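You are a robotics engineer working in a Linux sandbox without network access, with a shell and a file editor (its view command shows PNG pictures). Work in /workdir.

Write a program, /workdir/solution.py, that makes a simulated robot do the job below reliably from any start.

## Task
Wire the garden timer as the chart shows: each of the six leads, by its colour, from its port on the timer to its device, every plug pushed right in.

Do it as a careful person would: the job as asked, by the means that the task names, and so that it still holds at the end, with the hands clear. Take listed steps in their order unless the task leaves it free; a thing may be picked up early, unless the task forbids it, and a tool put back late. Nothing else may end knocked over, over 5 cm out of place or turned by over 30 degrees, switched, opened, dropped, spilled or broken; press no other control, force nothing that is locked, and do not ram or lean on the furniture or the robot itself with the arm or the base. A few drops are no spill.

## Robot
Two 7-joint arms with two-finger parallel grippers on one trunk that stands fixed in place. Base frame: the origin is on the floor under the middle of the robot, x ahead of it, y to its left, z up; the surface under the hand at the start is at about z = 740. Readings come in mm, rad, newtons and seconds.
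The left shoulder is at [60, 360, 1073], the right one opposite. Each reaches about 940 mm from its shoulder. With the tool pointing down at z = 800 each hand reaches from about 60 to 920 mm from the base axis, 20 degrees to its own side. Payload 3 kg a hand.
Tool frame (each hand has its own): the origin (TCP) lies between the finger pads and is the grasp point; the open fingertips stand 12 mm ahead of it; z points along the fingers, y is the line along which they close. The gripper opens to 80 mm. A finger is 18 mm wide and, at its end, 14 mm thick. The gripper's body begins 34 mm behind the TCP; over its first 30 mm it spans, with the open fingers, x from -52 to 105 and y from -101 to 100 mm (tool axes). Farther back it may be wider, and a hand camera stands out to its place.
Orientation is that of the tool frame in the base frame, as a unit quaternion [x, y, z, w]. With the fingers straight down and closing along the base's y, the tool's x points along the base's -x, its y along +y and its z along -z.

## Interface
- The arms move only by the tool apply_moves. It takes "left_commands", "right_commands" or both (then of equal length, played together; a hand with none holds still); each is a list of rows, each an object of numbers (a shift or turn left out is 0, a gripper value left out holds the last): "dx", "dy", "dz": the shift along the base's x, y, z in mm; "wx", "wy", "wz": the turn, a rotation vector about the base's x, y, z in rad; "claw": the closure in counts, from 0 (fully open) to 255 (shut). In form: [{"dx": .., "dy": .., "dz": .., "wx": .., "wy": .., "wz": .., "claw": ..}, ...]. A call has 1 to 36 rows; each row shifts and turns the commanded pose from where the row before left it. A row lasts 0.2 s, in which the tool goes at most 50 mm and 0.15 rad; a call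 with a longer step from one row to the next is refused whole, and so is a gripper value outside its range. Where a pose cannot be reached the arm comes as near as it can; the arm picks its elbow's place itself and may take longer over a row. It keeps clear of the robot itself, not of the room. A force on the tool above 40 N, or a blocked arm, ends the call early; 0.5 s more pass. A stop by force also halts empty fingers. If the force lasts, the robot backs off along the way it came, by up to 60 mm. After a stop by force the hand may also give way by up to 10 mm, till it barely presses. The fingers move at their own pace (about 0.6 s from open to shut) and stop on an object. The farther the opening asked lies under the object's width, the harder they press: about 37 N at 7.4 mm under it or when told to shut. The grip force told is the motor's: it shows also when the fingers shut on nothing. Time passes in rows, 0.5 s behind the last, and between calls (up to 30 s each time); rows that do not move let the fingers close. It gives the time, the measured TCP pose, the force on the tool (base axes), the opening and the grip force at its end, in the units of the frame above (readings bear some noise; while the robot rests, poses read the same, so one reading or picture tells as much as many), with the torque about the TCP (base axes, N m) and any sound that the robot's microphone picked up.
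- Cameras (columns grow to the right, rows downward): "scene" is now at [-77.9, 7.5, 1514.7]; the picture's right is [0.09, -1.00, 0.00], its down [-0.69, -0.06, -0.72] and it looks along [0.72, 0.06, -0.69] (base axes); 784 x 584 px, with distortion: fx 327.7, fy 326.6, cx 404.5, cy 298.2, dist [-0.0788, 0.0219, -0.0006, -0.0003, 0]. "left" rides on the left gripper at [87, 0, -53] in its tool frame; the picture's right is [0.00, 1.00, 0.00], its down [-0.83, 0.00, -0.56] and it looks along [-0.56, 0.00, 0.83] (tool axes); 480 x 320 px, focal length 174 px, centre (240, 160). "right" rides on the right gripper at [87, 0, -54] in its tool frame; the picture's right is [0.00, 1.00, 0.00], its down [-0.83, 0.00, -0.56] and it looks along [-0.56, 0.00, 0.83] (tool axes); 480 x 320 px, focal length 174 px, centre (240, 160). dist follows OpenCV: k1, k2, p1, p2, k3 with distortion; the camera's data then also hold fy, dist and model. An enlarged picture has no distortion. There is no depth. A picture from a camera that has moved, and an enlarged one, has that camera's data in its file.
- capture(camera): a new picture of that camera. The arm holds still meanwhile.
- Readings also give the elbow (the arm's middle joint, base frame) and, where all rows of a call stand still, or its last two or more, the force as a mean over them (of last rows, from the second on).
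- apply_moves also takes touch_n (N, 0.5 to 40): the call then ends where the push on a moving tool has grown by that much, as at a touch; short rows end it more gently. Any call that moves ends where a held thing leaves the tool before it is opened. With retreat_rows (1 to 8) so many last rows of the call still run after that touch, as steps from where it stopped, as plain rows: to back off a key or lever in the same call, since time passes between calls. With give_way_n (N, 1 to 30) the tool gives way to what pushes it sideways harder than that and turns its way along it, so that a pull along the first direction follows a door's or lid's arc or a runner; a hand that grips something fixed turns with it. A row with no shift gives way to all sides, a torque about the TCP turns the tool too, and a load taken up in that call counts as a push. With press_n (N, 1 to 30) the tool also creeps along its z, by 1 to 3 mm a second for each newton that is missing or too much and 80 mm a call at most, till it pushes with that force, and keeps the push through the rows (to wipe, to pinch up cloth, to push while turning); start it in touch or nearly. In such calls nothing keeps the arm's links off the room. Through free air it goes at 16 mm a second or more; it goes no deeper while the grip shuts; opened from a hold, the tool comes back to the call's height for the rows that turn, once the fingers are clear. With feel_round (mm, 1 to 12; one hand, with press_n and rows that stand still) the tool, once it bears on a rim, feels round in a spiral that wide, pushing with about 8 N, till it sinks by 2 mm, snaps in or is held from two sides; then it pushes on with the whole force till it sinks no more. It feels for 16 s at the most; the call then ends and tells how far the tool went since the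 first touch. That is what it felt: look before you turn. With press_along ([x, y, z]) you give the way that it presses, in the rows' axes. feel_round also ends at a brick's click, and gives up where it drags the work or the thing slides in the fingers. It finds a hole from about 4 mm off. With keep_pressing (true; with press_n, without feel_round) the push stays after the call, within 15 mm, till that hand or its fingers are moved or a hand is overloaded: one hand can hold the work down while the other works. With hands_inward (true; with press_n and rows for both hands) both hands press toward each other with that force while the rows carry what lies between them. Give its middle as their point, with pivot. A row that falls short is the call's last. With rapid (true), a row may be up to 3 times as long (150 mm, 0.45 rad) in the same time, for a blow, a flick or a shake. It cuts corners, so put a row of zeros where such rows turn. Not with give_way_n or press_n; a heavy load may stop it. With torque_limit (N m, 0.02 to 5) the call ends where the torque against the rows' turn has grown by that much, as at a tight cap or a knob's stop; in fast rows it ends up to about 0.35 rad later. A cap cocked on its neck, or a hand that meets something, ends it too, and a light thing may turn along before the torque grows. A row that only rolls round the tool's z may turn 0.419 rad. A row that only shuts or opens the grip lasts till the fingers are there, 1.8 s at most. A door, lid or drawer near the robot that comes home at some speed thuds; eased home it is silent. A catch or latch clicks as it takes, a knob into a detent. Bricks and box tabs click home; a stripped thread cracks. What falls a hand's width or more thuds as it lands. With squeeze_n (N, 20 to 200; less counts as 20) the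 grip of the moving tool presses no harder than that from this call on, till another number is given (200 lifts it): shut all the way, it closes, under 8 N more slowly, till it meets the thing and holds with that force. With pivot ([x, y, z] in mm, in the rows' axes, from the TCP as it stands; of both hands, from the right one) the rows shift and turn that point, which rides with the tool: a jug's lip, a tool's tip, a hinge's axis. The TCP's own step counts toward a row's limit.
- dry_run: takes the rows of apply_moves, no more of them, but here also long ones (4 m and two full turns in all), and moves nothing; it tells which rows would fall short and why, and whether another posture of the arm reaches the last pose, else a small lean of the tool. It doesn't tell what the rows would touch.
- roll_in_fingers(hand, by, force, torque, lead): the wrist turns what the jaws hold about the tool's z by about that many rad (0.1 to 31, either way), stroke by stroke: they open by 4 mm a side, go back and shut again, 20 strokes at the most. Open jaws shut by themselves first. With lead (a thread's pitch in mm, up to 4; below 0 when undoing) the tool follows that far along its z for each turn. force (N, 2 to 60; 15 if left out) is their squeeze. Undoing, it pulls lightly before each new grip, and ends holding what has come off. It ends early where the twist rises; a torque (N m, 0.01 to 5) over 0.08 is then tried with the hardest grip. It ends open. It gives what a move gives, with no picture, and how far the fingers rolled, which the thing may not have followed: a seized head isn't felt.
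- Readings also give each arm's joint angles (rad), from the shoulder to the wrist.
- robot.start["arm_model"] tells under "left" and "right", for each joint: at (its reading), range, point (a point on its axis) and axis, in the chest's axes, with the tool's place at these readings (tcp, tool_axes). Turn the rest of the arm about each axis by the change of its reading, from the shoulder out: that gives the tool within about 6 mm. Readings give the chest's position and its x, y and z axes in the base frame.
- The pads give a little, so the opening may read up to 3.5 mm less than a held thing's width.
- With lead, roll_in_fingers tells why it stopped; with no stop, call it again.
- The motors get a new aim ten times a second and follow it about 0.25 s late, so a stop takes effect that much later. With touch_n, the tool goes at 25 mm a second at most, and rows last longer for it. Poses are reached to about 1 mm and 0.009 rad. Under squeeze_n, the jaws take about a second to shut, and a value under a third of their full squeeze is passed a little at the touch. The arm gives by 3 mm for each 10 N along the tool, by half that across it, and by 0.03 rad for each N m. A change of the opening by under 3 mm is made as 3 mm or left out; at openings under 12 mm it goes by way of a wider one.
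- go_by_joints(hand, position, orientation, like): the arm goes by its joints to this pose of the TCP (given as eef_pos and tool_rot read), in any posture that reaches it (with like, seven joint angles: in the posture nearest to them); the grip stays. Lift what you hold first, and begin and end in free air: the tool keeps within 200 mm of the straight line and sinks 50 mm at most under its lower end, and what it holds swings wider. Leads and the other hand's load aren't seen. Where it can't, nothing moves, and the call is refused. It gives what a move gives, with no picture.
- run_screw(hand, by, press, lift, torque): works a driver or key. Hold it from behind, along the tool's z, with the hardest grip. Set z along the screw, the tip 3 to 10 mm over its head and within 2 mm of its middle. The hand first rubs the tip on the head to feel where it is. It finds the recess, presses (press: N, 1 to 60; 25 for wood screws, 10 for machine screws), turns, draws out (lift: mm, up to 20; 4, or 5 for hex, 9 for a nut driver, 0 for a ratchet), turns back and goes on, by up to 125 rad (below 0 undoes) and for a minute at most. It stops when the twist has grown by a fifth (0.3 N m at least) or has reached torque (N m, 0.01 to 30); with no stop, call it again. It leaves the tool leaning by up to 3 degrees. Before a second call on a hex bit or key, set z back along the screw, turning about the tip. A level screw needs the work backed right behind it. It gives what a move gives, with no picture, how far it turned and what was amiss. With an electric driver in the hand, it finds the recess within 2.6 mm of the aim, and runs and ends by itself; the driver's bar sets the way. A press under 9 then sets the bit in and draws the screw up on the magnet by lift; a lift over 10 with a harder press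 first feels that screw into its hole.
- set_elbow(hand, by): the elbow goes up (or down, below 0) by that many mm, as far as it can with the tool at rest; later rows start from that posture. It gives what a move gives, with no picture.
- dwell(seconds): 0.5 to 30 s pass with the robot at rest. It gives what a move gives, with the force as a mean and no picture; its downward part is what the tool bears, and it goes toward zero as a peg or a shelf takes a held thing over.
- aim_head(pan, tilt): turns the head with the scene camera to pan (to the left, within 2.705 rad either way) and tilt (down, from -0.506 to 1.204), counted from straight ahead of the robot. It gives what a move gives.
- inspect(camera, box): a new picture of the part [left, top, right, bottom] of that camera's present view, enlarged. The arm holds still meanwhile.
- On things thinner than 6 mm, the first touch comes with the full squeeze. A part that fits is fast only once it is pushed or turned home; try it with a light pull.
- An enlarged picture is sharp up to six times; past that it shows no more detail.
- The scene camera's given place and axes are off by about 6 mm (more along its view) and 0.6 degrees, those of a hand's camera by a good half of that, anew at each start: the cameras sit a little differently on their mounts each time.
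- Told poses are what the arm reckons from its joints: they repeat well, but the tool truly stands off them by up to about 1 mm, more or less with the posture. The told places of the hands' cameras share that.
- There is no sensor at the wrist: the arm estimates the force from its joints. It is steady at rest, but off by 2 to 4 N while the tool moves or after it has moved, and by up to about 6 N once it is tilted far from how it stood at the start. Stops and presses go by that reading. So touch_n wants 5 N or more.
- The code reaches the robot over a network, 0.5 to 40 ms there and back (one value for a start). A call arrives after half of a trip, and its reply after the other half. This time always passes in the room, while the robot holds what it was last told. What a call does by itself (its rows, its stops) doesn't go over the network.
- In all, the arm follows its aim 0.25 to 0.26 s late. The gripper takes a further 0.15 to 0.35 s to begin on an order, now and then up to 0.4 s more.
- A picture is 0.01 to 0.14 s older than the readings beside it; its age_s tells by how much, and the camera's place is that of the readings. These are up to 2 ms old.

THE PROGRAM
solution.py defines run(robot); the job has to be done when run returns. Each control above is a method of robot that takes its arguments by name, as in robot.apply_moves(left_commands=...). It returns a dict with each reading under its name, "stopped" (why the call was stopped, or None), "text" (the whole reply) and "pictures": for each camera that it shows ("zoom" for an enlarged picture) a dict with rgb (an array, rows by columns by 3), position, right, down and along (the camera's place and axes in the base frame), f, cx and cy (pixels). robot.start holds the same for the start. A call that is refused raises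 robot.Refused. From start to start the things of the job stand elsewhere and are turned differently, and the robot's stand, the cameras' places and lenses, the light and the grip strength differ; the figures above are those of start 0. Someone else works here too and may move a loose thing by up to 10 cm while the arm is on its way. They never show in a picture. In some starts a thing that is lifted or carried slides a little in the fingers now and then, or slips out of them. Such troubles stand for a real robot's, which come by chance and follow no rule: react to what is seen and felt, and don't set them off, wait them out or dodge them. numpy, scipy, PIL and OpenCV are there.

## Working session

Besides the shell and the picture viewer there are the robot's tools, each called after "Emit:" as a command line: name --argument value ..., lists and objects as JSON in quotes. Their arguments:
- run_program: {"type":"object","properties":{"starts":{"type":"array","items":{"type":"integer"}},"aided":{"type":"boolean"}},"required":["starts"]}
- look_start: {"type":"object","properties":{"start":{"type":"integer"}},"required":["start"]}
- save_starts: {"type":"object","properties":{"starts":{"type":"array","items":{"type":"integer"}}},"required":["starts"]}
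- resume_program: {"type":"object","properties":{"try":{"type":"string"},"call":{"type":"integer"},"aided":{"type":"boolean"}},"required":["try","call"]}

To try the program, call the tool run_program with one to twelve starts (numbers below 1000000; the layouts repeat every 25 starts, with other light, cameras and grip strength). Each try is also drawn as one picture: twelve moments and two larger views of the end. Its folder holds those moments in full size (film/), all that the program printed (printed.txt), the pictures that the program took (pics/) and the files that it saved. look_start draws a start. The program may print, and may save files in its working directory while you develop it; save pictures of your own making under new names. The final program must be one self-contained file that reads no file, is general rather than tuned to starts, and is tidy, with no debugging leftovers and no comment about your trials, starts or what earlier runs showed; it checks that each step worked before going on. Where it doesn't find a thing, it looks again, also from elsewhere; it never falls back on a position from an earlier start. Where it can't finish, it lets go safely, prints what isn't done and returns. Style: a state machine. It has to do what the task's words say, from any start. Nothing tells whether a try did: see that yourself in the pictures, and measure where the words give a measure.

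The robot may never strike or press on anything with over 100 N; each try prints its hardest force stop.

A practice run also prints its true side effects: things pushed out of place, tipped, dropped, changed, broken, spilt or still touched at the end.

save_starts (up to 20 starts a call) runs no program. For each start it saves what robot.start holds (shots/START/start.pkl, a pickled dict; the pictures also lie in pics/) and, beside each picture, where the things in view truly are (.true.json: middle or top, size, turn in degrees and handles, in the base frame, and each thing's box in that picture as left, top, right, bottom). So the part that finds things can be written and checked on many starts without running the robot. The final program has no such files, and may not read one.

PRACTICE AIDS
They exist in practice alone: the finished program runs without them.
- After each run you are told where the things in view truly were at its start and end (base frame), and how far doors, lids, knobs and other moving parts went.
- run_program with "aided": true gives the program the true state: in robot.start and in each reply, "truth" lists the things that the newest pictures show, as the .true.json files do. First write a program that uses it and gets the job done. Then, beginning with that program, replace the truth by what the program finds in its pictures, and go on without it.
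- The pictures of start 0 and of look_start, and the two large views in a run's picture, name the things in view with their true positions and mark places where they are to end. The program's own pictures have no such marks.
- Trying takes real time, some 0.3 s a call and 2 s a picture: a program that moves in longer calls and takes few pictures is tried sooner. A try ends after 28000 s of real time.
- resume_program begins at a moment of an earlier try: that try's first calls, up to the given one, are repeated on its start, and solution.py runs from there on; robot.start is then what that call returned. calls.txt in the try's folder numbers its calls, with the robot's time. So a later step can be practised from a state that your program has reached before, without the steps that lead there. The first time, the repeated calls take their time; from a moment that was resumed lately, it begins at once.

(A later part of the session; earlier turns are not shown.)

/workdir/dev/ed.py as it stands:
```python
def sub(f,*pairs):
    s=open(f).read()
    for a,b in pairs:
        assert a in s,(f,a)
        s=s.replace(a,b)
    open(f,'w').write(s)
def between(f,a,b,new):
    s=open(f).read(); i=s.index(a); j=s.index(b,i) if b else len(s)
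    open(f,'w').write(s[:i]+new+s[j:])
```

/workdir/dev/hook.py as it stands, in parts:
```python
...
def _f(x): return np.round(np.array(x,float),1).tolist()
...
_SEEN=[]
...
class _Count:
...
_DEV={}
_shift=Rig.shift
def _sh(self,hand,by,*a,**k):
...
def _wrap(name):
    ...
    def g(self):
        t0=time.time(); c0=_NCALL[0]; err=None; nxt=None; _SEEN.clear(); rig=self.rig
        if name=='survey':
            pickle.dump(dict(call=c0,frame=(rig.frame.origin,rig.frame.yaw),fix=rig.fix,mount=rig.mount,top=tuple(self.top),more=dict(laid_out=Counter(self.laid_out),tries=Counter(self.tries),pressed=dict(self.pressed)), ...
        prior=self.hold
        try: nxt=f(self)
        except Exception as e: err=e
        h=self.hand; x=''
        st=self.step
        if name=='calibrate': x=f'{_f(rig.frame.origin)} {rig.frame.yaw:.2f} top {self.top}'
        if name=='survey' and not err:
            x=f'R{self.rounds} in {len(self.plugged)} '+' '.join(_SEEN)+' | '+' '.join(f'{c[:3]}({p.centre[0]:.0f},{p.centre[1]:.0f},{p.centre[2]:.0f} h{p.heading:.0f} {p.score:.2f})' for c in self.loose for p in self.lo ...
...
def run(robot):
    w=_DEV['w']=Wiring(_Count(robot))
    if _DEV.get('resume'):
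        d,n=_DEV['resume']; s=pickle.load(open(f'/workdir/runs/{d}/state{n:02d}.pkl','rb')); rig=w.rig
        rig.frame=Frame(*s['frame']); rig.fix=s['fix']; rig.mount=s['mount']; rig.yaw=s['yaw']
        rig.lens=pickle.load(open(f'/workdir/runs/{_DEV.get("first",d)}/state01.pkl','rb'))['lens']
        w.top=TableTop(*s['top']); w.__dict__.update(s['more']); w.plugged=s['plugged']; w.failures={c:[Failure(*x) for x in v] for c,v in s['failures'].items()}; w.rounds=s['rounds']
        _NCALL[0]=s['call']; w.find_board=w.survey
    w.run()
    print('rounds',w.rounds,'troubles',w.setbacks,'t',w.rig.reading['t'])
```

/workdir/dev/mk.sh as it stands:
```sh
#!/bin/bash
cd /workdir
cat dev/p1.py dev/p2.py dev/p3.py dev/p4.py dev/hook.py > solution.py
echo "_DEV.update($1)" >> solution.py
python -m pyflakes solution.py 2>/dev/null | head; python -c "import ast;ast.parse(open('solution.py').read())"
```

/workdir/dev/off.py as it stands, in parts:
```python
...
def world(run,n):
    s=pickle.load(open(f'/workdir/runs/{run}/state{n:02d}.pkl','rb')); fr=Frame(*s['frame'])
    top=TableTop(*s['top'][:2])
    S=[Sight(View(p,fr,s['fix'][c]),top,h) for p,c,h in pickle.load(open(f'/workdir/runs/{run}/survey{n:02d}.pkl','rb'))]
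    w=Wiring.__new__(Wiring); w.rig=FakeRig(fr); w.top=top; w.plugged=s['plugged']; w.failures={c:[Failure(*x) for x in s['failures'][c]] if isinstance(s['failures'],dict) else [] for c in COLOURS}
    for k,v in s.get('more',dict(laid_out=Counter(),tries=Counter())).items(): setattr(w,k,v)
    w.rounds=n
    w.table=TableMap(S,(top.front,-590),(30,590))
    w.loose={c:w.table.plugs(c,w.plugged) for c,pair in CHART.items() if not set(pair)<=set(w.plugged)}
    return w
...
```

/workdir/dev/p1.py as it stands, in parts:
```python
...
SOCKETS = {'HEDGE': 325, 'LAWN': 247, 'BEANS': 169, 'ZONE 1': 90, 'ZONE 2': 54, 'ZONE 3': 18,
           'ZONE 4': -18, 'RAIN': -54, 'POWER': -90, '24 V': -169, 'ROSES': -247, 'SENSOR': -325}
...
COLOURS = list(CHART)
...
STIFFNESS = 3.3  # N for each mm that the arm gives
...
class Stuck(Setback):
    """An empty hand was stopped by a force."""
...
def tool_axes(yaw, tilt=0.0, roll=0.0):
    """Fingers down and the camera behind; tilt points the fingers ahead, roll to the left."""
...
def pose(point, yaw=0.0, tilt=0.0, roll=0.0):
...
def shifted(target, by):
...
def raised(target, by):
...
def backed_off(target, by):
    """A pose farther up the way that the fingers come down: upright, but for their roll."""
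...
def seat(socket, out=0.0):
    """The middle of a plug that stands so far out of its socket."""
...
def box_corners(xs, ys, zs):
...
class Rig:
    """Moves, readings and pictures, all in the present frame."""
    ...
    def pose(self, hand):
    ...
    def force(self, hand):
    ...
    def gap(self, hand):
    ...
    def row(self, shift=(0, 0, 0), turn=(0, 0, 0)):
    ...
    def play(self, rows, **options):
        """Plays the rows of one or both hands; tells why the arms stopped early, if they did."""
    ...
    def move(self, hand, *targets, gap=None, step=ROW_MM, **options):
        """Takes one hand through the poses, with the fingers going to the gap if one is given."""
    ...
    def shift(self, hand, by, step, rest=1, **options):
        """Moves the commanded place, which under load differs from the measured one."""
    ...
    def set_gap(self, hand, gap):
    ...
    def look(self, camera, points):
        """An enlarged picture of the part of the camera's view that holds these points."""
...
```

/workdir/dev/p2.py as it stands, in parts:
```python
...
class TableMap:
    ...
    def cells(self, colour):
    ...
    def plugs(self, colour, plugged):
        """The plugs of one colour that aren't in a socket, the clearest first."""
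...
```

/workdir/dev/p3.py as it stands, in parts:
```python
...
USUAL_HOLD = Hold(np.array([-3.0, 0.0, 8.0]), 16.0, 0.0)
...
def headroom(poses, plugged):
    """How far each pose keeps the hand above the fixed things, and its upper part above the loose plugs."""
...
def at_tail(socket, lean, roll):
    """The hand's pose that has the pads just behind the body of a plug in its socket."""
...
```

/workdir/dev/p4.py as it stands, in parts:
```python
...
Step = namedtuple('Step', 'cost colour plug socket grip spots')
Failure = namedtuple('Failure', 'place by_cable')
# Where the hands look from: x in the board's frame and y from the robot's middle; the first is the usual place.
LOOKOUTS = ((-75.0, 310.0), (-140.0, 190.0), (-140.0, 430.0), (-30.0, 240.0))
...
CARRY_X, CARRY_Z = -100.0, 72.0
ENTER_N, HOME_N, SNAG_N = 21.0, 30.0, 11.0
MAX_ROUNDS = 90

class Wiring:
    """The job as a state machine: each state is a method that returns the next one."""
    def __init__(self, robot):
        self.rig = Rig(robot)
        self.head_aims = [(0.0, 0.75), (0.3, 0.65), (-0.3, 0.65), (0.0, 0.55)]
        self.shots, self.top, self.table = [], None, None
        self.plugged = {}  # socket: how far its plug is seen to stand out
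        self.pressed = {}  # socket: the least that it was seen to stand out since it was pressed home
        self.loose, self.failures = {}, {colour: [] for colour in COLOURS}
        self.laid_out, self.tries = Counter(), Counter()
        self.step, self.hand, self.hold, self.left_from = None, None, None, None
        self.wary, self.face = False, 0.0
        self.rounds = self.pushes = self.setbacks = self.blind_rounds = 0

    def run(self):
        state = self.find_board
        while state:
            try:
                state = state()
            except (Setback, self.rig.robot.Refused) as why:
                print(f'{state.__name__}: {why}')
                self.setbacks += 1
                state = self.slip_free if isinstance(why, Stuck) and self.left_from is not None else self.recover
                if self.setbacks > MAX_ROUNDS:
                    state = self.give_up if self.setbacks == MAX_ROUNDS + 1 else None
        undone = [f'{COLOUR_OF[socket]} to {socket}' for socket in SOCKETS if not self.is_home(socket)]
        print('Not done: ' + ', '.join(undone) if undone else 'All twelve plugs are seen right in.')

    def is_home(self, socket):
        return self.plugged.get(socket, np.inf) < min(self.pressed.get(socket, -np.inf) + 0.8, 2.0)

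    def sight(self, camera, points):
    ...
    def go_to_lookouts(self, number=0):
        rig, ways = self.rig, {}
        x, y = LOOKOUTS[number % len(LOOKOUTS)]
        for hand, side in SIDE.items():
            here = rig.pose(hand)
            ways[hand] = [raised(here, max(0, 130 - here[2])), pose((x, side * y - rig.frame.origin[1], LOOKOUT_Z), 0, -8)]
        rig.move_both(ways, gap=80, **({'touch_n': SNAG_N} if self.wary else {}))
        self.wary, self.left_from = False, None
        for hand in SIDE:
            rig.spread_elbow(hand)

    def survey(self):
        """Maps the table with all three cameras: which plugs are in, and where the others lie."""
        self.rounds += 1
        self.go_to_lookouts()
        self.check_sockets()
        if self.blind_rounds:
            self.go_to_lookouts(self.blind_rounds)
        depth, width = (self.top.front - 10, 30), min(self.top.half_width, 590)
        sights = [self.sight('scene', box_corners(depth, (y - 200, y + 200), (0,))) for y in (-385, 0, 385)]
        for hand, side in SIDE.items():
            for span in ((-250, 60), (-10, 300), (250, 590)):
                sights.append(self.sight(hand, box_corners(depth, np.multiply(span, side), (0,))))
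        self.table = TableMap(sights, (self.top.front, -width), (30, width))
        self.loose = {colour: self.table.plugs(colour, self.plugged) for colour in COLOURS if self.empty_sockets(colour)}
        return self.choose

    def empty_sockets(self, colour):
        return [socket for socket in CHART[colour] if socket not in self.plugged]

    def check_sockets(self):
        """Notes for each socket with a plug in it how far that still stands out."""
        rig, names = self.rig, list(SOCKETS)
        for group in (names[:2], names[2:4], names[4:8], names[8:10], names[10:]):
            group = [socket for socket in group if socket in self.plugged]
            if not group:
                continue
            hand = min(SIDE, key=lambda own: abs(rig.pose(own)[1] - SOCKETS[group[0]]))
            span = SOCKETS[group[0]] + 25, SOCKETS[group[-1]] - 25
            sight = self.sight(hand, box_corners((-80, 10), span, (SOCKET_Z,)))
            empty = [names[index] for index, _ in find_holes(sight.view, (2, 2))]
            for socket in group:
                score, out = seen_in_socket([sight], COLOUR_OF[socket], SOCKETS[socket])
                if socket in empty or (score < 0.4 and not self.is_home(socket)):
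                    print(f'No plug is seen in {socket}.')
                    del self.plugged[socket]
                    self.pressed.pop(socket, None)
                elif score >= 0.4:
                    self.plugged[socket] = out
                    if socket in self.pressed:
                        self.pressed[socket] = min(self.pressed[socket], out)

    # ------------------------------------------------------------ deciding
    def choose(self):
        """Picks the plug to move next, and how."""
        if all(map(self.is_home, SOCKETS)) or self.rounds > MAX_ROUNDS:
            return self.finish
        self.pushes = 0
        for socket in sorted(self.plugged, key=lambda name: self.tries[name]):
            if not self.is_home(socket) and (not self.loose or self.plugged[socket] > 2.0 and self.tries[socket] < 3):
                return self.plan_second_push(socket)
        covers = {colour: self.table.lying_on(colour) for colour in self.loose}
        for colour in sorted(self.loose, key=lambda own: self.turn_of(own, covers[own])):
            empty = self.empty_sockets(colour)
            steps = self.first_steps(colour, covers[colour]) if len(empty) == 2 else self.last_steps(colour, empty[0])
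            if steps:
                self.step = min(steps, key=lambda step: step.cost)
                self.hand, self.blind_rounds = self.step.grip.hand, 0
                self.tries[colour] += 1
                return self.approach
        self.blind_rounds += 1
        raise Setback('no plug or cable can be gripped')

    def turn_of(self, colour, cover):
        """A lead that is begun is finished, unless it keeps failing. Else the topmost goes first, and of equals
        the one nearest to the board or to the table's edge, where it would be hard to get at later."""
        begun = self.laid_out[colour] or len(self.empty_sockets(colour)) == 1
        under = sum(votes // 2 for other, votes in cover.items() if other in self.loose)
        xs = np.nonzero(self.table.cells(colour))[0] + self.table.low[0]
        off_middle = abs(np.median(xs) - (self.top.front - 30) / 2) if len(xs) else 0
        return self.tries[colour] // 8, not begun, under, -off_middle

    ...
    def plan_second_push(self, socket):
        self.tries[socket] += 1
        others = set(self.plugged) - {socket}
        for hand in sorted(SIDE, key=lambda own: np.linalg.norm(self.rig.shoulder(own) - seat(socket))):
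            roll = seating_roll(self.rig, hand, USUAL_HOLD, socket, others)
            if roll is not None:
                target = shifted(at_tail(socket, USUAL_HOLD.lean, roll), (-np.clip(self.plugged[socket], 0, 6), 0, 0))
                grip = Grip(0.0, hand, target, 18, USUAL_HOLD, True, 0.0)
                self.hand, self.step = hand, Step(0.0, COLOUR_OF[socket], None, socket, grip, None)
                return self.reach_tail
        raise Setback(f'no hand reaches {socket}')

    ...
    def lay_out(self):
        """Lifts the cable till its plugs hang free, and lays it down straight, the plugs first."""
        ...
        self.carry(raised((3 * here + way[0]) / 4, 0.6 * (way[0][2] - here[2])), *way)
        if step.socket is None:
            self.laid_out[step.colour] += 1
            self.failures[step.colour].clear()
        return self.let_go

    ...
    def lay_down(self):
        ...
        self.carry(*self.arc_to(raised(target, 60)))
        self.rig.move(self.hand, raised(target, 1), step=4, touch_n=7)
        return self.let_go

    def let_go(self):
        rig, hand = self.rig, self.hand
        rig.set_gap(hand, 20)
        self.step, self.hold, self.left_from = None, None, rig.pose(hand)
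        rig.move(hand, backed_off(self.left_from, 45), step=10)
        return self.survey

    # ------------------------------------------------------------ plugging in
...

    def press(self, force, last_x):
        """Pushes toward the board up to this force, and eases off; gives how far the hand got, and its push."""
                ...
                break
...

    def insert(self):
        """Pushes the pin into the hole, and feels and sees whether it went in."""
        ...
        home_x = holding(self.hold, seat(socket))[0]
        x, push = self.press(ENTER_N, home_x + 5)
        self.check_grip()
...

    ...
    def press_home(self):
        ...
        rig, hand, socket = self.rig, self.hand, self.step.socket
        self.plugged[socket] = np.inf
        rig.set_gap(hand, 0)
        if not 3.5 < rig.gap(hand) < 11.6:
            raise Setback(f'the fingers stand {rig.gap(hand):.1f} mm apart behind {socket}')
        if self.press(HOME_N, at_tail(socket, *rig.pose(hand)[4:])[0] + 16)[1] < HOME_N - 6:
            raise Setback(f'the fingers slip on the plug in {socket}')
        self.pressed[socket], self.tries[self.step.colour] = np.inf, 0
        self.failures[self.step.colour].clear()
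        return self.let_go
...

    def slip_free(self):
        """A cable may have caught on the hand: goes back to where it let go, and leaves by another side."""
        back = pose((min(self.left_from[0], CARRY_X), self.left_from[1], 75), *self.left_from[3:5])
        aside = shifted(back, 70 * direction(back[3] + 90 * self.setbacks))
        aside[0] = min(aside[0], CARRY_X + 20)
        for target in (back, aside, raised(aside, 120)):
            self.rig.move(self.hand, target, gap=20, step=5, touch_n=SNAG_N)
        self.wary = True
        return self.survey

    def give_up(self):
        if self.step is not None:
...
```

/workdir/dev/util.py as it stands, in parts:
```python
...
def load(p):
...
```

```bash
cd /workdir/dev; python - <<'E'
import re,glob,numpy as np
rows=[]
for f in sorted(glob.glob('../runs/01[4-8]*/log.txt')):
    for l in open(f):
        if ' survey R' in l:
            for k,sc,o in re.findall(r'(\w\w\w-?\d+):([\d.]+)/([-\d.]+)',l): rows.append((f.split('/')[2],k,float(sc),float(o)))
import collections
for lo,hi in ((.4,.5),(.5,.6),(.6,.7),(.7,.8),(.8,.9),(.9,.97),(.97,1.01)):
    o=np.array([r[3] for r in rows if lo<=r[2]<hi]); print(lo,hi,len(o),np.percentile(o,[0,5,25,50,75,95,99,100]).round(1))
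print([r for r in rows if r[2]>=.7 and r[3]>-0.7])
E
```

```text
0.4 0.5 9 [-4.6 -4.6 -4.6 -4.5  0.   0.6  0.9  1. ]
0.5 0.6 18 [-4.3 -3.8 -2.4 -1.2 -0.6  4.4  7.4  8.1]
0.6 0.7 24 [-3.6 -3.5 -3.2 -2.4 -1.8 -0.8 -0.7 -0.7]
0.7 0.8 37 [-3.8 -3.4 -3.3 -3.  -2.  -0.9 -0.5 -0.3]
0.8 0.9 74 [-4.  -3.  -2.3 -1.8 -1.4 -0.4 -0.1 -0.1]
0.9 0.97 123 [-3.6 -3.3 -2.7 -2.4 -2.1 -1.3 -0.6 -0.2]
0.97 1.01 2085 [-3.5 -2.8 -2.4 -2.1 -1.8 -1.1 -0.4  2.5]
[('015_start0', 'gre247', 0.85, -0.6), ('015_start0', 'gre247', 0.89, -0.3), ('015_start0', 'gre247', 0.92, -0.6), ('015_start0', 'gre247', 0.84, -0.1), ('015_start0', 'gre247', 0.88, -0.3), ('015_start0', 'gre247', 0.78, -0.3), ('015_start0', 'gre247', 0.88, -0.1), ('015_start0', 'gre247', 0.85, -0.4), ('015_start0', 'gre247', 0.91, -0.2), ('015_start2', 'yel54', 1.0, -0.2), ('015_start2', 'yel54', 1.0, -0.4), ('015_start2', 'yel54', 1.0, -0.6), ('015_start2', 'yel54', 1.0, -0.5), ('015_start2', 'yel54', 1.0, -0.4), ('015_start2', 'yel54', 1.0, -0.5), ('015_start2', 'yel54', 1.0, -0.6), ('015_start2', 'yel54', 1.0, -0.4), ('015_start2', 'yel54', 1.0, -0.3), ('015_start2', 'yel54', 1.0, -0.4), ('015_start2', 'yel54', 1.0, -0.4), ('015_start2', 'yel54', 1.0, -0.4), ('015_start2', 'yel54', 1.0, -0.6), ('015_start2', 'yel54', 1.0, -0.4), ('015_start2', 'yel54', 1.0, -0.5), ('015_start2', 'yel54', 1.0, -0.4), ('015_start2', 'yel54', 1.0, -0.4), ('015_start2', 'yel54', 1.0, -0.3), ('015_start2', 'yel54', 1.0, -0.4), ('015_start2', 'yel54', 1.0, -0.1), ('015_start2', 'yel54', 1.0, -0.6), ('015_start4', 'yel325', 1.0, -0.6), ('015_start4', 'gre90', 1.0, -0.2), ('015_start4', 'gre90', 1.0, 0.4), ('015_start4', 'gre90', 1.0, 1.5), ('015_start4', 'gre90', 1.0, 1.5), ('015_start4', 'gre90', 1.0, 1.7), ('015_start4', 'gre90', 1.0, 1.3), ('015_start4',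 'gre90', 1.0, 1.4), ('015_start4', 'gre90', 1.0, 1.3), ('015_start4', 'gre90', 1.0, 1.6), ('015_start4', 'gre90', 1.0, 1.4), ('015_start4', 'gre90', 1.0, 1.5), ('017_start4', 'red-247', 1.0, -0.5), ('017_start4', 'red-247', 1.0, -0.5), ('017_start4', 'red-247', 1.0, -0.6), ('017_start4', 'red-247', 1.0, -0.5), ('017_start4', 'red-247', 1.0, -0.5), ('018_start5', 'whi-325', 1.0, 2.4), ('018_start5', 'whi-325', 1.0, 2.5)]
```

```bash
cd /workdir; sed -n '466,475p' runs/018_start5/calls.txt | cut -c1-150; cat > solution.py <<'E'
import cv2, numpy as np
def run(robot):
    ims=[]
    def shot():
        a=robot.inspect(camera='left',box=[120,100,360,260])['pictures']['zoom']['rgb']
        b=robot.capture(camera='left')['pictures']['left']['rgb']
        ims.append(np.hstack([a,b]))
    print(robot.start['left_eef_pos'],robot.start['left_finger_gap'])
    shot()
    robot.apply_moves(left_commands=[dict(claw=191)]); shot()
    robot.apply_moves(left_commands=[dict(dz=9)]*5+[dict(dz=0)]); shot()
    robot.apply_moves(left_commands=[dict(dz=30,claw=0)]*3+[dict(dz=0)]); shot()
    cv2.imwrite('rel.png',np.vstack(ims)[...,::-1])
E
```

```text
466 702.2 s apply_moves
467 709.8 s apply_moves
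468 717.5 s apply_moves
469 725.2 s apply_moves
470 733.0 s apply_moves
471 740.7 s apply_moves
472 741.6 s apply_moves
473 743.3 s apply_moves
474 747.1 s apply_moves
475 747.1 s inspect
```

Emit:
resume_program --try "018_start5" --call 471

```text
start 5: the program ran to its end; ended at 746 s after 11 calls; force stops 0; side effects: st white lead is still touched; picture: runs/019_start5/film.png
truly, at the start (base frame, mm): green lead middle [662.0, -256.0, 742.0]; green plug middle [652.0, -90.0, 746.0], turned 162.0 degrees; green plug middle [681.0, -152.0, 746.0], turned -2.0 degrees; yellow lead middle [581.0, 206.0, 742.0]; yellow plug middle [568.0, 38.0, 746.0], turned 172.0 degrees; yellow plug middle [601.0, 103.0, 746.0], turned 175.0 degrees; red lead middle [661.0, 183.0, 747.0]; red plug middle [728.0, 34.0, 746.0], turned -151.0 degrees; red plug middle [724.0, 107.0, 746.0], turned 32.0 degrees; blue lead middle [605.0, -330.0, 742.0]; blue plug middle [569.0, -163.0, 746.0], turned 17.0 degrees; blue plug middle [606.0, -233.0, 746.0], turned 16.0 degrees; white lead middle [682.0, 292.0, 742.0]; white plug middle [647.0, 128.0, 746.0], turned 173.0 degrees; white plug middle [688.0, 189.0, 746.0], turned 172.0 degrees; black lead middle [700.0, -168.0, 742.0]
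truly, at the end (base frame, mm): green lead middle [661.0, -256.0, 742.0]; green plug middle [654.0, -90.0, 746.0], turned 177.0 degrees; green plug middle [680.0, -153.0, 746.0], turned 152.0 degrees; yellow lead middle [691.0, 211.0, 769.0]; yellow plug middle [761.0, 54.0, 786.0], turned -141.0 degrees; yellow plug middle [762.0, 325.0, 787.0], turned 91.0 degrees; red lead middle [688.0, -127.0, 773.0]; red plug middle [762.0, -247.0, 787.0], turned -90.0 degrees; red plug middle [761.0, 17.0, 787.0], turned 143.0 degrees; blue lead middle [609.0, -260.0, 744.0]; blue plug middle [561.0, -149.0, 746.0], turned -19.0 degrees; blue plug middle [608.0, -123.0, 746.0], turned 10.0 degrees; white lead middle [481.0, 489.0, 836.0]; white plug middle [608.0, 457.0, 751.0], turned 76.0 degrees; white plug middle [541.0, 528.0, 753.0], turned 71.0 degrees; black lead middle [661.0, -76.0, 768.0]
[503.4, 500.3, 770.3] 2.1
```

View /workdir/runs/019_start5/rel.png

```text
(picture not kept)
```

```bash
cd /workdir; cat > solution.py <<'E'
import cv2, numpy as np
def run(robot):
    ims=[]
    def shot():
        ims.append(robot.capture(camera='left')['pictures']['left']['rgb'])
    shot()
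    robot.apply_moves(left_commands=[dict(claw=0)]); shot()
    robot.apply_moves(left_commands=[dict(dz=9)]*5+[dict(dz=0)]); shot()
    robot.apply_moves(left_commands=[dict(dz=30,claw=0)]*3+[dict(dz=0)]); shot()
    cv2.imwrite('rel.png',np.vstack([np.hstack(ims[:2]),np.hstack(ims[2:])])[...,::-1])
E
sed -n '663,668p' runs/018_start6/calls.txt
```

```text
663 995.1 s apply_moves
664 1002.8 s apply_moves
665 1005.5 s apply_moves
666 1006.6 s apply_moves
667 1008.3 s apply_moves
668 1011.9 s apply_moves
```

Emit:
resume_program --try "018_start5" --call 471

```text
start 5: the program ran to its end; ended at 745 s after 7 calls; force stops 0; side effects: none; picture: runs/020_start5/film.png
truly, at the start (base frame, mm): green lead middle [662.0, -256.0, 742.0]; green plug middle [652.0, -90.0, 746.0], turned 162.0 degrees; green plug middle [681.0, -152.0, 746.0], turned -2.0 degrees; yellow lead middle [581.0, 206.0, 742.0]; yellow plug middle [568.0, 38.0, 746.0], turned 172.0 degrees; yellow plug middle [601.0, 103.0, 746.0], turned 175.0 degrees; red lead middle [661.0, 183.0, 747.0]; red plug middle [728.0, 34.0, 746.0], turned -151.0 degrees; red plug middle [724.0, 107.0, 746.0], turned 32.0 degrees; blue lead middle [605.0, -330.0, 742.0]; blue plug middle [569.0, -163.0, 746.0], turned 17.0 degrees; blue plug middle [606.0, -233.0, 746.0], turned 16.0 degrees; white lead middle [682.0, 292.0, 742.0]; white plug middle [647.0, 128.0, 746.0], turned 173.0 degrees; white plug middle [688.0, 189.0, 746.0], turned 172.0 degrees; black lead middle [700.0, -168.0, 742.0]
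truly, at the end (base frame, mm): green lead middle [661.0, -256.0, 742.0]; green plug middle [654.0, -90.0, 746.0], turned 177.0 degrees; green plug middle [680.0, -153.0, 746.0], turned 152.0 degrees; yellow lead middle [691.0, 211.0, 769.0]; yellow plug middle [761.0, 54.0, 786.0], turned -141.0 degrees; yellow plug middle [762.0, 325.0, 787.0], turned 91.0 degrees; red lead middle [688.0, -127.0, 773.0]; red plug middle [762.0, -247.0, 787.0], turned -90.0 degrees; red plug middle [761.0, 17.0, 787.0], turned 143.0 degrees; blue lead middle [609.0, -260.0, 744.0]; blue plug middle [561.0, -149.0, 746.0], turned -19.0 degrees; blue plug middle [608.0, -123.0, 746.0], turned 10.0 degrees; white lead middle [549.0, 488.0, 752.0]; white plug middle [690.0, 464.0, 746.0], turned 119.0 degrees; white plug middle [657.0, 532.0, 746.0], turned 88.0 degrees; black lead middle [661.0, -76.0, 768.0]
```

Emit:
resume_program --try "018_start6" --call 665

```text
start 6: the program ran to its end; ended at 1010 s after 7 calls; force stops 0; side effects: none; picture: runs/021_start6/film.png
truly, at the start (base frame, mm): green lead middle [665.0, -236.0, 744.0]; green plug middle [621.0, -73.0, 746.0], turned 12.0 degrees; green plug middle [665.0, -134.0, 746.0], turned 8.0 degrees; yellow lead middle [539.0, 201.0, 742.0]; yellow plug middle [567.0, 35.0, 746.0], turned -166.0 degrees; yellow plug middle [582.0, 106.0, 746.0], turned -166.0 degrees; red lead middle [718.0, 215.0, 742.0]; red plug middle [718.0, 47.0, 746.0], turned -178.0 degrees; red plug middle [745.0, 115.0, 746.0], turned 10.0 degrees; blue lead middle [580.0, -313.0, 742.0]; blue plug middle [578.0, -145.0, 746.0], turned 5.0 degrees; blue plug middle [606.0, -212.0, 746.0], turned 146.0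 degrees; white lead middle [632.0, 183.0, 742.0]; white plug middle [658.0, 17.0, 746.0], turned -169.0 degrees; white plug middle [674.0, 88.0, 746.0], turned -170.0 degrees; black lead middle [695.0, -314.0, 742.0]
truly, at the end (base frame, mm): green lead middle [645.0, 131.0, 763.0]; green plug middle [762.0, 40.0, 787.0], turned 19.0 degrees; green plug middle [762.0, 197.0, 787.0], turned 91.0 degrees; yellow lead middle [649.0, 151.0, 759.0]; yellow plug middle [761.0, 4.0, 786.0], turned -108.0 degrees; yellow plug middle [761.0, 275.0, 786.0], turned 95.0 degrees; red lead middle [727.0, -119.0, 778.0]; red plug middle [762.0, -32.0, 786.0], turned 90.0 degrees; red plug middle [761.0, -296.0, 786.0], turned -96.0 degrees; blue lead middle [639.0, 3.0, 760.0]; blue plug middle [762.0, 119.0, 787.0], turned -86.0 degrees; blue plug middle [762.0, -68.0, 787.0], turned 0.0 degrees; white lead middle [547.0, 446.0, 751.0]; white plug middle [693.0, 417.0, 746.0], turned 115.0 degrees; white plug middle [652.0, 489.0, 746.0], turned 88.0 degrees; black lead middle [655.0, -128.0, 766.0]
```

```bash
cd /workdir/dev; mkdir -p old3; cp p?.py hook.py old3/; python - <<'E'
from ed import *
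sub('p4.py',
("Failure = namedtuple('Failure', 'place by_cable')\n",
 "Failure = namedtuple('Failure', 'place by_cable')\n"
 "# A lead that was just let go, and the hand's way down to that place.\nRelease = namedtuple('Release', 'colour way')\n"),
("""        self.plugged = {}  # socket: how far its plug is seen to stand out
        self.pressed = {}  # socket: the least that it was seen to stand out since it was pressed home
""","""        self.plugged = {}  # socket: how far its plug is seen to stand out; infinite if that isn't seen
        self.pressed = {}  # socket: these readings since its plug was last pressed home
"""),
("self.step, self.hand, self.hold, self.left_from = None, None, None, None",
 "self.step = self.hand = self.hold = self.released = self.last_colour = None"),
("isinstance(why, Stuck) and self.left_from is not None","isinstance(why, Stuck) and self.released"),
("""        return self.plugged.get(socket, np.inf) < min(self.pressed.get(socket, -np.inf) + 0.8, 2.0)
""",'''        """A plug is to be seen in, and no farther out than at first; a hidden one is to be felt in a second time."""
        if socket not in self.pressed:
            return False
        out, again = self.plugged[socket], self.tries[socket]
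        if out == np.inf:
            return again > 0
        return out < min(np.median(self.pressed[socket][:3]) + 1.0 + 0.6 * again, 0.5)
'''),
("        self.wary, self.left_from = False, None\n","        self.wary = False\n"),
("""        self.loose = {colour: self.table.plugs(colour, self.plugged) for colour in COLOURS if self.empty_sockets(colour)}
""","""        self.loose = {colour: self.table.plugs(colour, self.plugged) for colour in COLOURS if self.empty_sockets(colour)}
        if self.released and self.released.colour in self.loose and self.table.cells(self.released.colour).sum() < 600:
            raise Stuck(f"the {self.released.colour} lead isn't seen where it was let go")
        self.released = None
"""),
("""                if socket in empty or (score < 0.4 and not self.is_home(socket)):
                    print(f'No plug is seen in {socket}.')
                    del self.plugged[socket]
                    self.pressed.pop(socket, None)
                elif score >= 0.4:
                    self.plugged[socket] = out
                    if socket in self.pressed:
                        self.pressed[socket] = min(self.pressed[socket], out)
""","""                if socket in empty or (score < 0.3 and socket not in self.pressed):
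                    print(f'No plug is seen in {socket}.')
                    del self.plugged[socket]
                    self.pressed.pop(socket, None)
                elif score < 0.3:
                    self.plugged[socket] = np.inf
                elif score > 0.6:
                    self.plugged[socket] = out
                    self.pressed.get(socket, []).append(out)
"""),
("""        if all(map(self.is_home, SOCKETS)) or self.rounds > MAX_ROUNDS:
            return self.finish
        self.pushes = 0
        for socket in sorted(self.plugged, key=lambda name: self.tries[name]):
            if not self.is_home(socket) and (not self.loose or self.plugged[socket] > 2.0 and self.tries[socket] < 3):
                return self.plan_second_push(socket)
""","""        doubtful = [socket for socket in self.plugged if not self.is_home(socket) and self.tries[socket] < MAX_PUSHES]
        if not (doubtful or self.loose) or self.rounds > MAX_ROUNDS:
            return self.finish
        self.pushes = 0
        for socket in sorted(doubtful, key=lambda name: self.tries[name]):
            if not self.loose or 1.0 < self.plugged[socket] < np.inf and self.tries[socket] < 2:
                return self.plan_second_push(socket)
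"""),
("MAX_ROUNDS = 90","MAX_ROUNDS, MAX_PUSHES = 90, 6"),
("                self.hand, self.blind_rounds = self.step.grip.hand, 0\n","                self.hand, self.last_colour, self.blind_rounds = self.step.grip.hand, colour, 0\n"),
("return self.tries[colour] // 8, not begun, under, -off_middle","return self.tries[colour] // 8, not begun, not (begun and colour == self.last_colour), under, -off_middle"),
("target = shifted(at_tail(socket, USUAL_HOLD.lean, roll), (-np.clip(self.plugged[socket], 0, 6), 0, 0))",
 "back = np.clip(np.nan_to_num(self.plugged[socket], posinf=0) - 1, 0, 4)\n                target = shifted(at_tail(socket, USUAL_HOLD.lean, roll), (-back, 0, 0))"),
("""        if step.socket is None:
            self.laid_out[step.colour] += 1""","""        self.released = Release(step.colour, way)
        if step.socket is None:
            self.laid_out[step.colour] += 1"""),
("        self.rig.move(self.hand, raised(target, 1), step=4, touch_n=7)\n",
 "        self.rig.move(self.hand, raised(target, 12), step=5, touch_n=7) or self.rig.move(self.hand, raised(target, 2), step=2, touch_n=6)\n"),
("""        rig, hand = self.rig, self.hand
        rig.set_gap(hand, 20)
        self.step, self.hold, self.left_from = None, None, rig.pose(hand)
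        rig.move(hand, backed_off(self.left_from, 45), step=10)
        return self.survey
""",'''        """Opens the fingers and lifts them; from a cable they open wide, for it springs up onto their ledges."""
        rig, hand, here = self.rig, self.hand, self.rig.pose(self.hand)
        pinching = self.step.spots and rig.gap(hand) < 7
        rig.set_gap(hand, np.clip(2 * (-here[0] - 34), 20, 80) if pinching else 20)
        self.released = self.released or Release(self.step.colour, [pose((min(here[0], CARRY_X), here[1], 45), *here[3:5])])
        self.step = self.hold = None
        rig.move(hand, backed_off(here, 45), step=10)
        return self.survey
'''),
("""        self.pressed[socket], self.tries[self.step.colour] = np.inf, 0
""","""        self.pressed[socket], self.tries[self.step.colour] = [], 0
"""),
("""        self.plugged[socket] = np.inf
        rig.set_gap(hand, 0)
""","""        self.plugged[socket] = np.inf
        self.pressed.pop(socket, None)
        rig.set_gap(hand, 0)
"""),
)
between('p4.py',"    def slip_free(self):","    def give_up(self):",'''    def slip_free(self):
        """A cable may have caught on a finger: lays it down once more, and draws the fingers away from it."""
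        rig, hand, way = self.rig, self.hand, self.released.way
        self.released, self.wary = None, True
        rig.move(hand, *way, gap=14, step=5, touch_n=SNAG_N)
        rig.set_gap(hand, 80)
        rig.move(hand, raised(rig.pose(hand), 60), step=5, touch_n=SNAG_N)
        return self.survey

''')
between('p4.py',"    def press(self, force, last_x):","    def insert(self):",'''    def press(self, force, last_x, sure_x):
        """Pushes toward the board up to this force, and eases off; gives how far the hand got, and its push.
        Short of sure_x the hand also circles under the load, which frees a pin that is canted in its hole."""
        rig, hand, circled = self.rig, self.hand, False
        for _ in range(10):
            x, push = rig.pose(hand)[0], -rig.force(hand)[0]
            if x > last_x or push > force and (circled or x > sure_x):
                break
            if push > force:
                circled = True
                rig.play({hand: [rig.row(step) for step in np.diff(WIGGLE, axis=0)] + [rig.row()]})
            else:
                rig.shift(hand, [np.clip((force + 3 - push) / STIFFNESS, 1, 7), 0, 0], step=2, rest=2)
        rig.shift(hand, rig.force(hand) * [0.85, 0.4, 0.4] / STIFFNESS, step=3, rest=1)
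        return x, push

''')
sub('p4.py',
("self.press(ENTER_N, home_x + 5)","self.press(ENTER_N, home_x + 5, home_x)"),
("        if self.press(HOME_N, at_tail(socket, *rig.pose(hand)[4:])[0] + 16)[1] < HOME_N - 6:",
 "        if self.press(HOME_N, at_tail(socket, *rig.pose(hand)[4:])[0] + 16, np.inf)[1] < HOME_N - 6:"),
("MAX_ROUNDS, MAX_PUSHES","WIGGLE = np.array([(0, 0, 0)] + [(0, np.sin(turn), 1.8 * np.cos(turn)) for turn in np.radians(range(0, 361, 45))] + [(0, 0, 0)])\nMAX_ROUNDS, MAX_PUSHES"),
)
sub('hook.py',("pressed=dict(self.pressed))","pressed={k:list(v) for k,v in self.pressed.items()},last_colour=self.last_colour)"),
("w.__dict__.update(s['more']);","w.__dict__.update(s['more']); w.pressed={k:v if isinstance(v,list) else [v] if np.isfinite(v) else [] for k,v in w.pressed.items()};"),
("_shift=Rig.shift","""_play=Rig.play
def _pl(self,rows,**k):
    r=_play(self,rows,**k)
    if len(rows)==1 and len(list(rows.values())[0])==len(WIGGLE) and not k and list(rows.values())[0][0]['dz']>1.7 and abs(list(rows.values())[0][0]['dx'])<.01: _SEEN.append('W')
    return r
Rig.play=_pl
_shift=Rig.shift"""))
sub('off.py',("    w.rounds=n\n","    w.rounds=n; w.__dict__.setdefault('last_colour',None); w.pressed={k:v if isinstance(v,list) else [v] for k,v in w.pressed.items()}\n"))
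E
python - <<'E'
from off import *
for run,ns in (('018_start5',(1,9,13,24,36)),('018_start6',(1,15,18,23)),('018_start3',(1,18,19))):
    for n in ns:
        w=world(run,n); print(run,n,{c:int(w.table.cells(c).sum()) for c in w.loose})
E
./mk.sh "stop=48,resume=('018_start5',44)"
```

```text
018_start5 1 {'green': 3556, 'yellow': 3534, 'red': 3422, 'blue': 3518, 'white': 4679, 'black': 4116}
018_start5 9 {'green': 3172, 'blue': 3289, 'white': 4394, 'black': 2958}
018_start5 13 {'green': 3096, 'blue': 3513, 'white': 540}
018_start5 24 {'green': 2977, 'white': 4166}
018_start5 36 {'white': 3371}
018_start6 1 {'green': 3609, 'yellow': 2732, 'red': 4045, 'blue': 3309, 'white': 4068, 'black': 4453}
018_start6 15 {'white': 3809, 'black': 4299}
018_start6 18 {'white': 212}
018_start6 23 {'white': 4299}
018_start3 1 {'green': 3510, 'yellow': 2532, 'red': 3490, 'blue': 2576, 'white': 4406, 'black': 4602}
018_start3 18 {'green': 3127, 'black': 3605}
018_start3 19 {'green': 3192, 'black': 4034}
```

Emit:
resume_program --try "018_start5" --call 1432

```text
start 5: the program crashed; ended at 2296 s after 0 calls; force stops 0; side effects: none; picture: runs/022_start5/film.png
truly, at the start (base frame, mm): green lead middle [662.0, -256.0, 742.0]; green plug middle [652.0, -90.0, 746.0], turned 162.0 degrees; green plug middle [681.0, -152.0, 746.0], turned -2.0 degrees; yellow lead middle [581.0, 206.0, 742.0]; yellow plug middle [568.0, 38.0, 746.0], turned 172.0 degrees; yellow plug middle [601.0, 103.0, 746.0], turned 175.0 degrees; red lead middle [661.0, 183.0, 747.0]; red plug middle [728.0, 34.0, 746.0], turned -151.0 degrees; red plug middle [724.0, 107.0, 746.0], turned 32.0 degrees; blue lead middle [605.0, -330.0, 742.0]; blue plug middle [569.0, -163.0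, 746.0], turned 17.0 degrees; blue plug middle [606.0, -233.0, 746.0], turned 16.0 degrees; white lead middle [682.0, 292.0, 742.0]; white plug middle [647.0, 128.0, 746.0], turned 173.0 degrees; white plug middle [688.0, 189.0, 746.0], turned 172.0 degrees; black lead middle [700.0, -168.0, 742.0]
truly, at the end (base frame, mm): green lead middle [642.0, 182.0, 769.0]; green plug middle [762.0, 90.0, 787.0], turned 89.0 degrees; green plug middle [762.0, 247.0, 787.0], turned -88.0 degrees; yellow lead middle [691.0, 202.0, 768.0]; yellow plug middle [761.0, 54.0, 786.0], turned -147.0 degrees; yellow plug middle [762.0, 325.0, 787.0], turned 91.0 degrees; red lead middle [667.0, -118.0, 766.0]; red plug middle [762.0, -247.0, 787.0], turned -88.0 degrees; red plug middle [761.0, 18.0, 786.0], turned -167.0 degrees; blue lead middle [667.0, 21.0, 768.0]; blue plug middle [762.0, 168.0, 787.0], turned -87.0 degrees; blue plug middle [761.0, -19.0, 787.0], turned -59.0 degrees; white lead middle [691.0, -202.0, 781.0]; white plug middle [761.0, -54.0, 787.0], turned -91.0 degrees; white plug middle [758.0, -325.0, 785.0], turned 102.0 degrees; black lead middle [663.0, -85.0, 766.0]
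Traceback (most recent call last):
  File "solution.py", line 1617, in run
    w=_DEV['w']=Wiring(_Count(robot))
                ~~~~~~^^^^^^^^^^^^^^^
  File "solution.py", line 982, in __init__
    self.rig = Rig(robot)
               ~~~^^^^^^^
  File "solution.py", line 180, in __init__
    view = self.view(hand, self.lens[hand])
                           ~~~~~~~~~^^^^^^
KeyError: 'left'
```

```bash
cd /workdir/dev; python - <<'E'
from ed import *
sub('p4.py',(".sum() < 600",".sum() < 1000"))
sub('hook.py',("    w=_DEV['w']=Wiring(_Count(robot))\n","""    rb=_Count(robot)
    if _DEV.get('resume'): rb.start=dict(robot.start,pictures=pickle.load(open(f'/workdir/runs/{_DEV.get("first",_DEV["resume"][0])}/state01.pkl','rb'))['lens'])
    w=_DEV['w']=Wiring(rb)
"""))
E
./mk.sh "stop=48,resume=('018_start5',44)"
```

```text
(no output)
```

Emit:
resume_program --try "018_start5" --call 1432

```text
start 5: the program ran to its end; ended at 2393 s after 114 calls; force stops 0; side effects: none; picture: runs/023_start5/film.png
truly, at the start (base frame, mm): green lead middle [662.0, -256.0, 742.0]; green plug middle [652.0, -90.0, 746.0], turned 162.0 degrees; green plug middle [681.0, -152.0, 746.0], turned -2.0 degrees; yellow lead middle [581.0, 206.0, 742.0]; yellow plug middle [568.0, 38.0, 746.0], turned 172.0 degrees; yellow plug middle [601.0, 103.0, 746.0], turned 175.0 degrees; red lead middle [661.0, 183.0, 747.0]; red plug middle [728.0, 34.0, 746.0], turned -151.0 degrees; red plug middle [724.0, 107.0, 746.0], turned 32.0 degrees; blue lead middle [605.0, -330.0, 742.0]; blue plug middle [569.0, -163.0, 746.0], turned 17.0 degrees; blue plug middle [606.0, -233.0, 746.0], turned 16.0 degrees; white lead middle [682.0, 292.0, 742.0]; white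 plug middle [647.0, 128.0, 746.0], turned 173.0 degrees; white plug middle [688.0, 189.0, 746.0], turned 172.0 degrees; black lead middle [700.0, -168.0, 742.0]
truly, at the end (base frame, mm): green lead middle [642.0, 182.0, 769.0]; green plug middle [762.0, 90.0, 787.0], turned 89.0 degrees; green plug middle [762.0, 247.0, 787.0], turned -88.0 degrees; yellow lead middle [691.0, 202.0, 768.0]; yellow plug middle [761.0, 54.0, 786.0], turned -147.0 degrees; yellow plug middle [762.0, 325.0, 787.0], turned 91.0 degrees; red lead middle [667.0, -118.0, 765.0]; red plug middle [762.0, -247.0, 787.0], turned -88.0 degrees; red plug middle [761.0, 18.0, 786.0], turned -167.0 degrees; blue lead middle [667.0, 22.0, 767.0]; blue plug middle [762.0, 168.0, 787.0], turned -87.0 degrees; blue plug middle [761.0, -19.0, 787.0], turned -57.0 degrees; white lead middle [693.0, -201.0, 781.0]; white plug middle [761.0, -54.0, 786.0], turned -95.0 degrees; white plug middle [759.0, -325.0, 786.0], turned 101.0 degrees; black lead middle [662.0, -85.0, 766.0]
Not done: white to SENSOR
rounds 48 troubles 0 t 2391.4
```

```bash
cd /workdir/dev; grep -E "press_home|reach_tail|survey|choose" ../runs/023_start5/log.txt | sed -E 's/yel325.*red-247:[^ ]* //' | cut -c1-200; ls ../runs/023_start5/pics | tail -5
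```

```text
#1432 t2298 9s survey R44 in 12 whi-325:1.00/2.5 |  
#1447 t2298 0s choose white->SENSOR right cost 0.0/0.0 direct [-47.9, -325.0, 52.8, 0.0, 16.0, 0.0] cover  
#1447 t2307 4s reach_tail [-47.2, -324.5, 53.0, 0.2, 16.2, 0.1] gap 18.4 F [-2.2, 2.4, 2.0]  
#1449 t2316 22s press_home [-46.0, -324.6, 52.4, 0.1, 15.6, 0.1] gap 5.9 F [-8.9, 0.3, 0.7] (5.8,2) (5.5,18) (5.2,30) W (4.5,32) 
#1457 t2322 9s survey R45 in 12 whi-325:1.00/2.1 |  
#1472 t2322 0s choose white->RAIN right cost 0.0/0.0 direct [-46.4, -54.0, 52.8, 0.0, 16.0, 0.0] cover  
#1472 t2331 5s reach_tail [-45.9, -54.5, 52.5, -0.3, 16.0, -0.2] gap 17.7 F [-0.7, 2.0, 1.9]  
#1474 t2340 25s press_home [-44.8, -52.8, 51.6, 0.0, 15.7, -0.2] gap 5.5 F [-8.7, 2.0, 0.7] (4.5,1) (3.4,19) W (3.5,29) (3.5,32) 
#1482 t2345 9s survey R46 in 12 whi-325:0.99/2.3 |  
#1497 t2345 0s choose white->SENSOR right cost 0.0/0.0 direct [-47.6, -325.0, 52.8, 0.0, 16.0, 0.0] cover  
#1497 t2354 5s reach_tail [-47.8, -324.6, 52.8, -0.1, 15.7, 0.0] gap 17.5 F [-2.2, 0.0, 0.9]  
#1499 t2363 21s press_home [-46.9, -324.4, 51.1, -0.1, 15.6, -0.1] gap 5.5 F [-8.3, -0.3, -0.3] (6.4,2) (6.0,21) (5.8,29) W (5.6,31) 
#1507 t2369 9s survey R47 in 12 whi-325:0.99/1.8 |  
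#1522 t2369 0s choose white->SENSOR right cost 0.0/0.0 direct [-47.2, -325.0, 52.8, 0.0, 16.0, 0.0] cover  
#1522 t2377 5s reach_tail [-47.0, -325.0, 53.0, 0.3, 16.0, 0.1] gap 17.5 F [-2.2, 2.0, 1.2]  
#1524 t2386 17s press_home [-46.4, -324.6, 52.1, 0.3, 15.6, 0.1] gap 5.5 F [-7.1, 0.7, 0.4] (5.6,2) (5.2,19) W (5.0,32) 
#1531 t2391 8s survey R48 in 12 whi-325:1.00/1.5 |  
1616_zoom.png
1617_zoom.json
1617_zoom.png
1618_zoom.json
1618_zoom.png
```

```bash
cd /workdir/dev; cat > exp_tail.py <<'E'

def _exp(self):
    rig=self.rig; h='right'; ims=[]
    self.go_to_lookouts()
    for s in ('SENSOR','ROSES'):
        c=seat(s,-12)
        for yaw,tilt,z in ((0,-10,125),(70,0,100),(-70,0,100)):
            ax=tool_axes(yaw,tilt); cam=ax@rig.mount[h][0]; look=ax@np.array([-.56,0,.83])
            t=(z+cam[2]-c[2])/-look[2]; tcp=c-t*look-cam
            p=pose(tcp,yaw,tilt); 
            if headroom(p[None],self.plugged)[0]<5: p=raised(p,5-headroom(p[None],self.plugged)[0])
            rig.move(h,raised(p,40),p,gap=80)
            ims.append(rig.look(h,c+box_corners((-25,25),(-25,25),(0,))).rgb)
    cv2.imwrite('rel.png',np.vstack([np.hstack(ims[:3]),np.hstack(ims[3:])])[...,::-1])
Wiring.survey=_exp
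E
./mk.sh "stop=48,resume=('018_start5',44)"; cat exp_tail.py >> ../solution.py
```

```text
(no output)
```

Emit:
resume_program --try "018_start5" --call 1432

```text
start 5: the program ran to its end; ended at 2319 s after 13 calls; force stops 0; side effects: none; picture: runs/024_start5/film.png
truly, at the start (base frame, mm): green lead middle [662.0, -256.0, 742.0]; green plug middle [652.0, -90.0, 746.0], turned 162.0 degrees; green plug middle [681.0, -152.0, 746.0], turned -2.0 degrees; yellow lead middle [581.0, 206.0, 742.0]; yellow plug middle [568.0, 38.0, 746.0], turned 172.0 degrees; yellow plug middle [601.0, 103.0, 746.0], turned 175.0 degrees; red lead middle [661.0, 183.0, 747.0]; red plug middle [728.0, 34.0, 746.0], turned -151.0 degrees; red plug middle [724.0, 107.0, 746.0], turned 32.0 degrees; blue lead middle [605.0, -330.0, 742.0]; blue plug middle [569.0, -163.0, 746.0], turned 17.0 degrees; blue plug middle [606.0, -233.0, 746.0], turned 16.0 degrees; white lead middle [682.0, 292.0, 742.0]; white plug middle [647.0, 128.0, 746.0], turned 173.0 degrees; white plug middle [688.0, 189.0, 746.0], turned 172.0 degrees; black lead middle [700.0, -168.0, 742.0]
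truly, at the end (base frame, mm): green lead middle [642.0, 182.0, 769.0]; green plug middle [762.0, 90.0, 787.0], turned 89.0 degrees; green plug middle [762.0, 247.0, 787.0], turned -88.0 degrees; yellow lead middle [691.0, 202.0, 768.0]; yellow plug middle [761.0, 54.0, 786.0], turned -147.0 degrees; yellow plug middle [762.0, 325.0, 787.0], turned 91.0 degrees; red lead middle [667.0, -118.0, 766.0]; red plug middle [762.0, -247.0, 787.0], turned -88.0 degrees; red plug middle [761.0, 18.0, 786.0], turned -167.0 degrees; blue lead middle [667.0, 21.0, 768.0]; blue plug middle [762.0, 168.0, 787.0], turned -87.0 degrees; blue plug middle [761.0, -19.0, 787.0], turned -59.0 degrees; white lead middle [691.0, -202.0, 781.0]; white plug middle [761.0, -54.0, 787.0], turned -91.0 degrees; white plug middle [758.0, -325.0, 785.0], turned 102.0 degrees; black lead middle [663.0, -85.0, 766.0]
Not done: red to ZONE 3, white to RAIN, black to POWER, white to SENSOR
rounds 43 troubles 0 t 2318.8
```

View /workdir/runs/024_start5/rel.png

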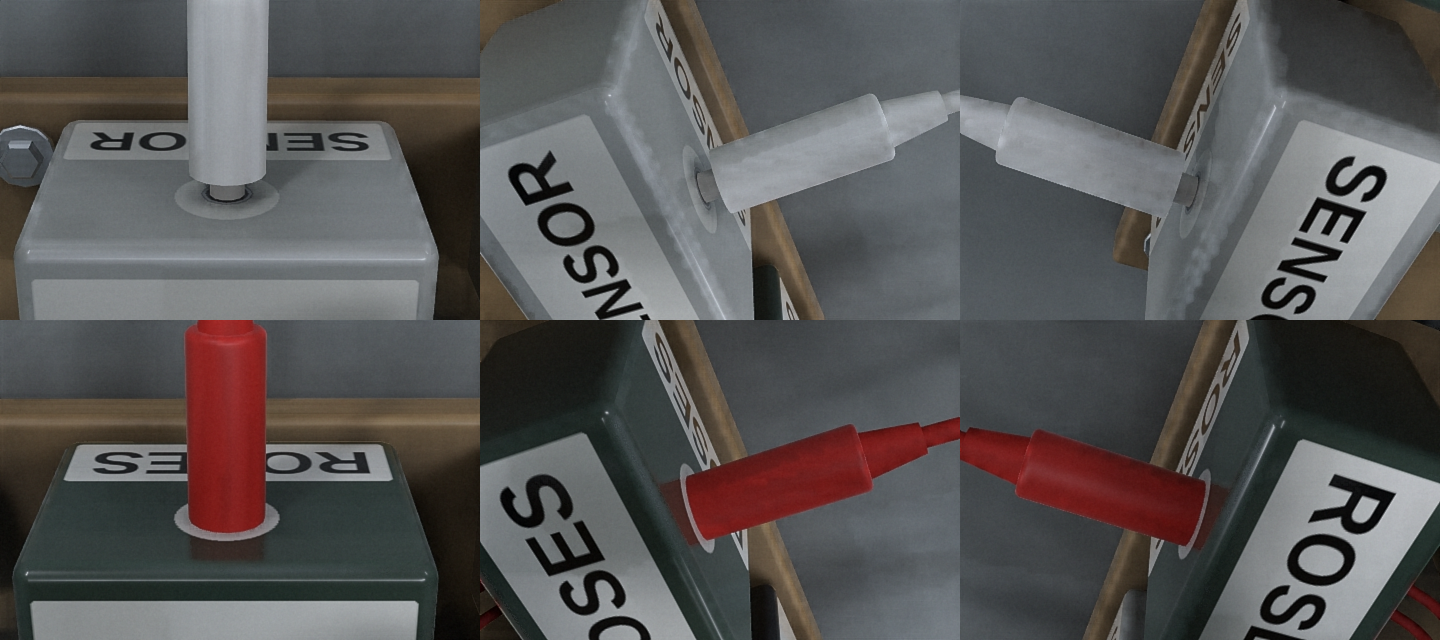

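```bash
cd /workdir/dev; cat > exp_tail.py <<'E'

def _exp(self):
    rig=self.rig; h='right'; s='SENSOR'
    self.go_to_lookouts(); self.plan_second_push(s)
    grip=self.step.grip
    rig.move(h,backed_off(grip.pose,70),gap=18); rig.move(h,grip.pose,step=4,touch_n=8)
    rig.set_gap(h,0)
    def rep(t): print(t,_f(rig.pose(h)[:3]),_f(rig.force(h)),rig.gap(h))
    rep('grip')
    _shift(rig,h,[7,0,0],2,rest=2); rep('push')
    _shift(rig,h,[1.5,0,0],2,rest=2); rep('push')
    for d in [(0,0,1.5)]*4+[(0,0,-3)]*2+[(0,0,-1.5)]*3+[(0,0,4.5)]+[(0,1.5,0)]*2+[(0,-3,0)]+[(0,-1.5,0)]*2+[(0,3,0)]:
        _shift(rig,h,d,2,rest=2); rep(d)
    _shift(rig,h,[-8,0,0],2,rest=2); rep('ease')
    rig.set_gap(h,20); rig.move(h,raised(rig.pose(h),50),step=10); self.go_to_lookouts(); self.check_sockets(); print(self.plugged[s])
Wiring.survey=_exp
E
./mk.sh "stop=48,resume=('018_start5',44)"; cat exp_tail.py >> ../solution.py
```

```text
(no output)
```

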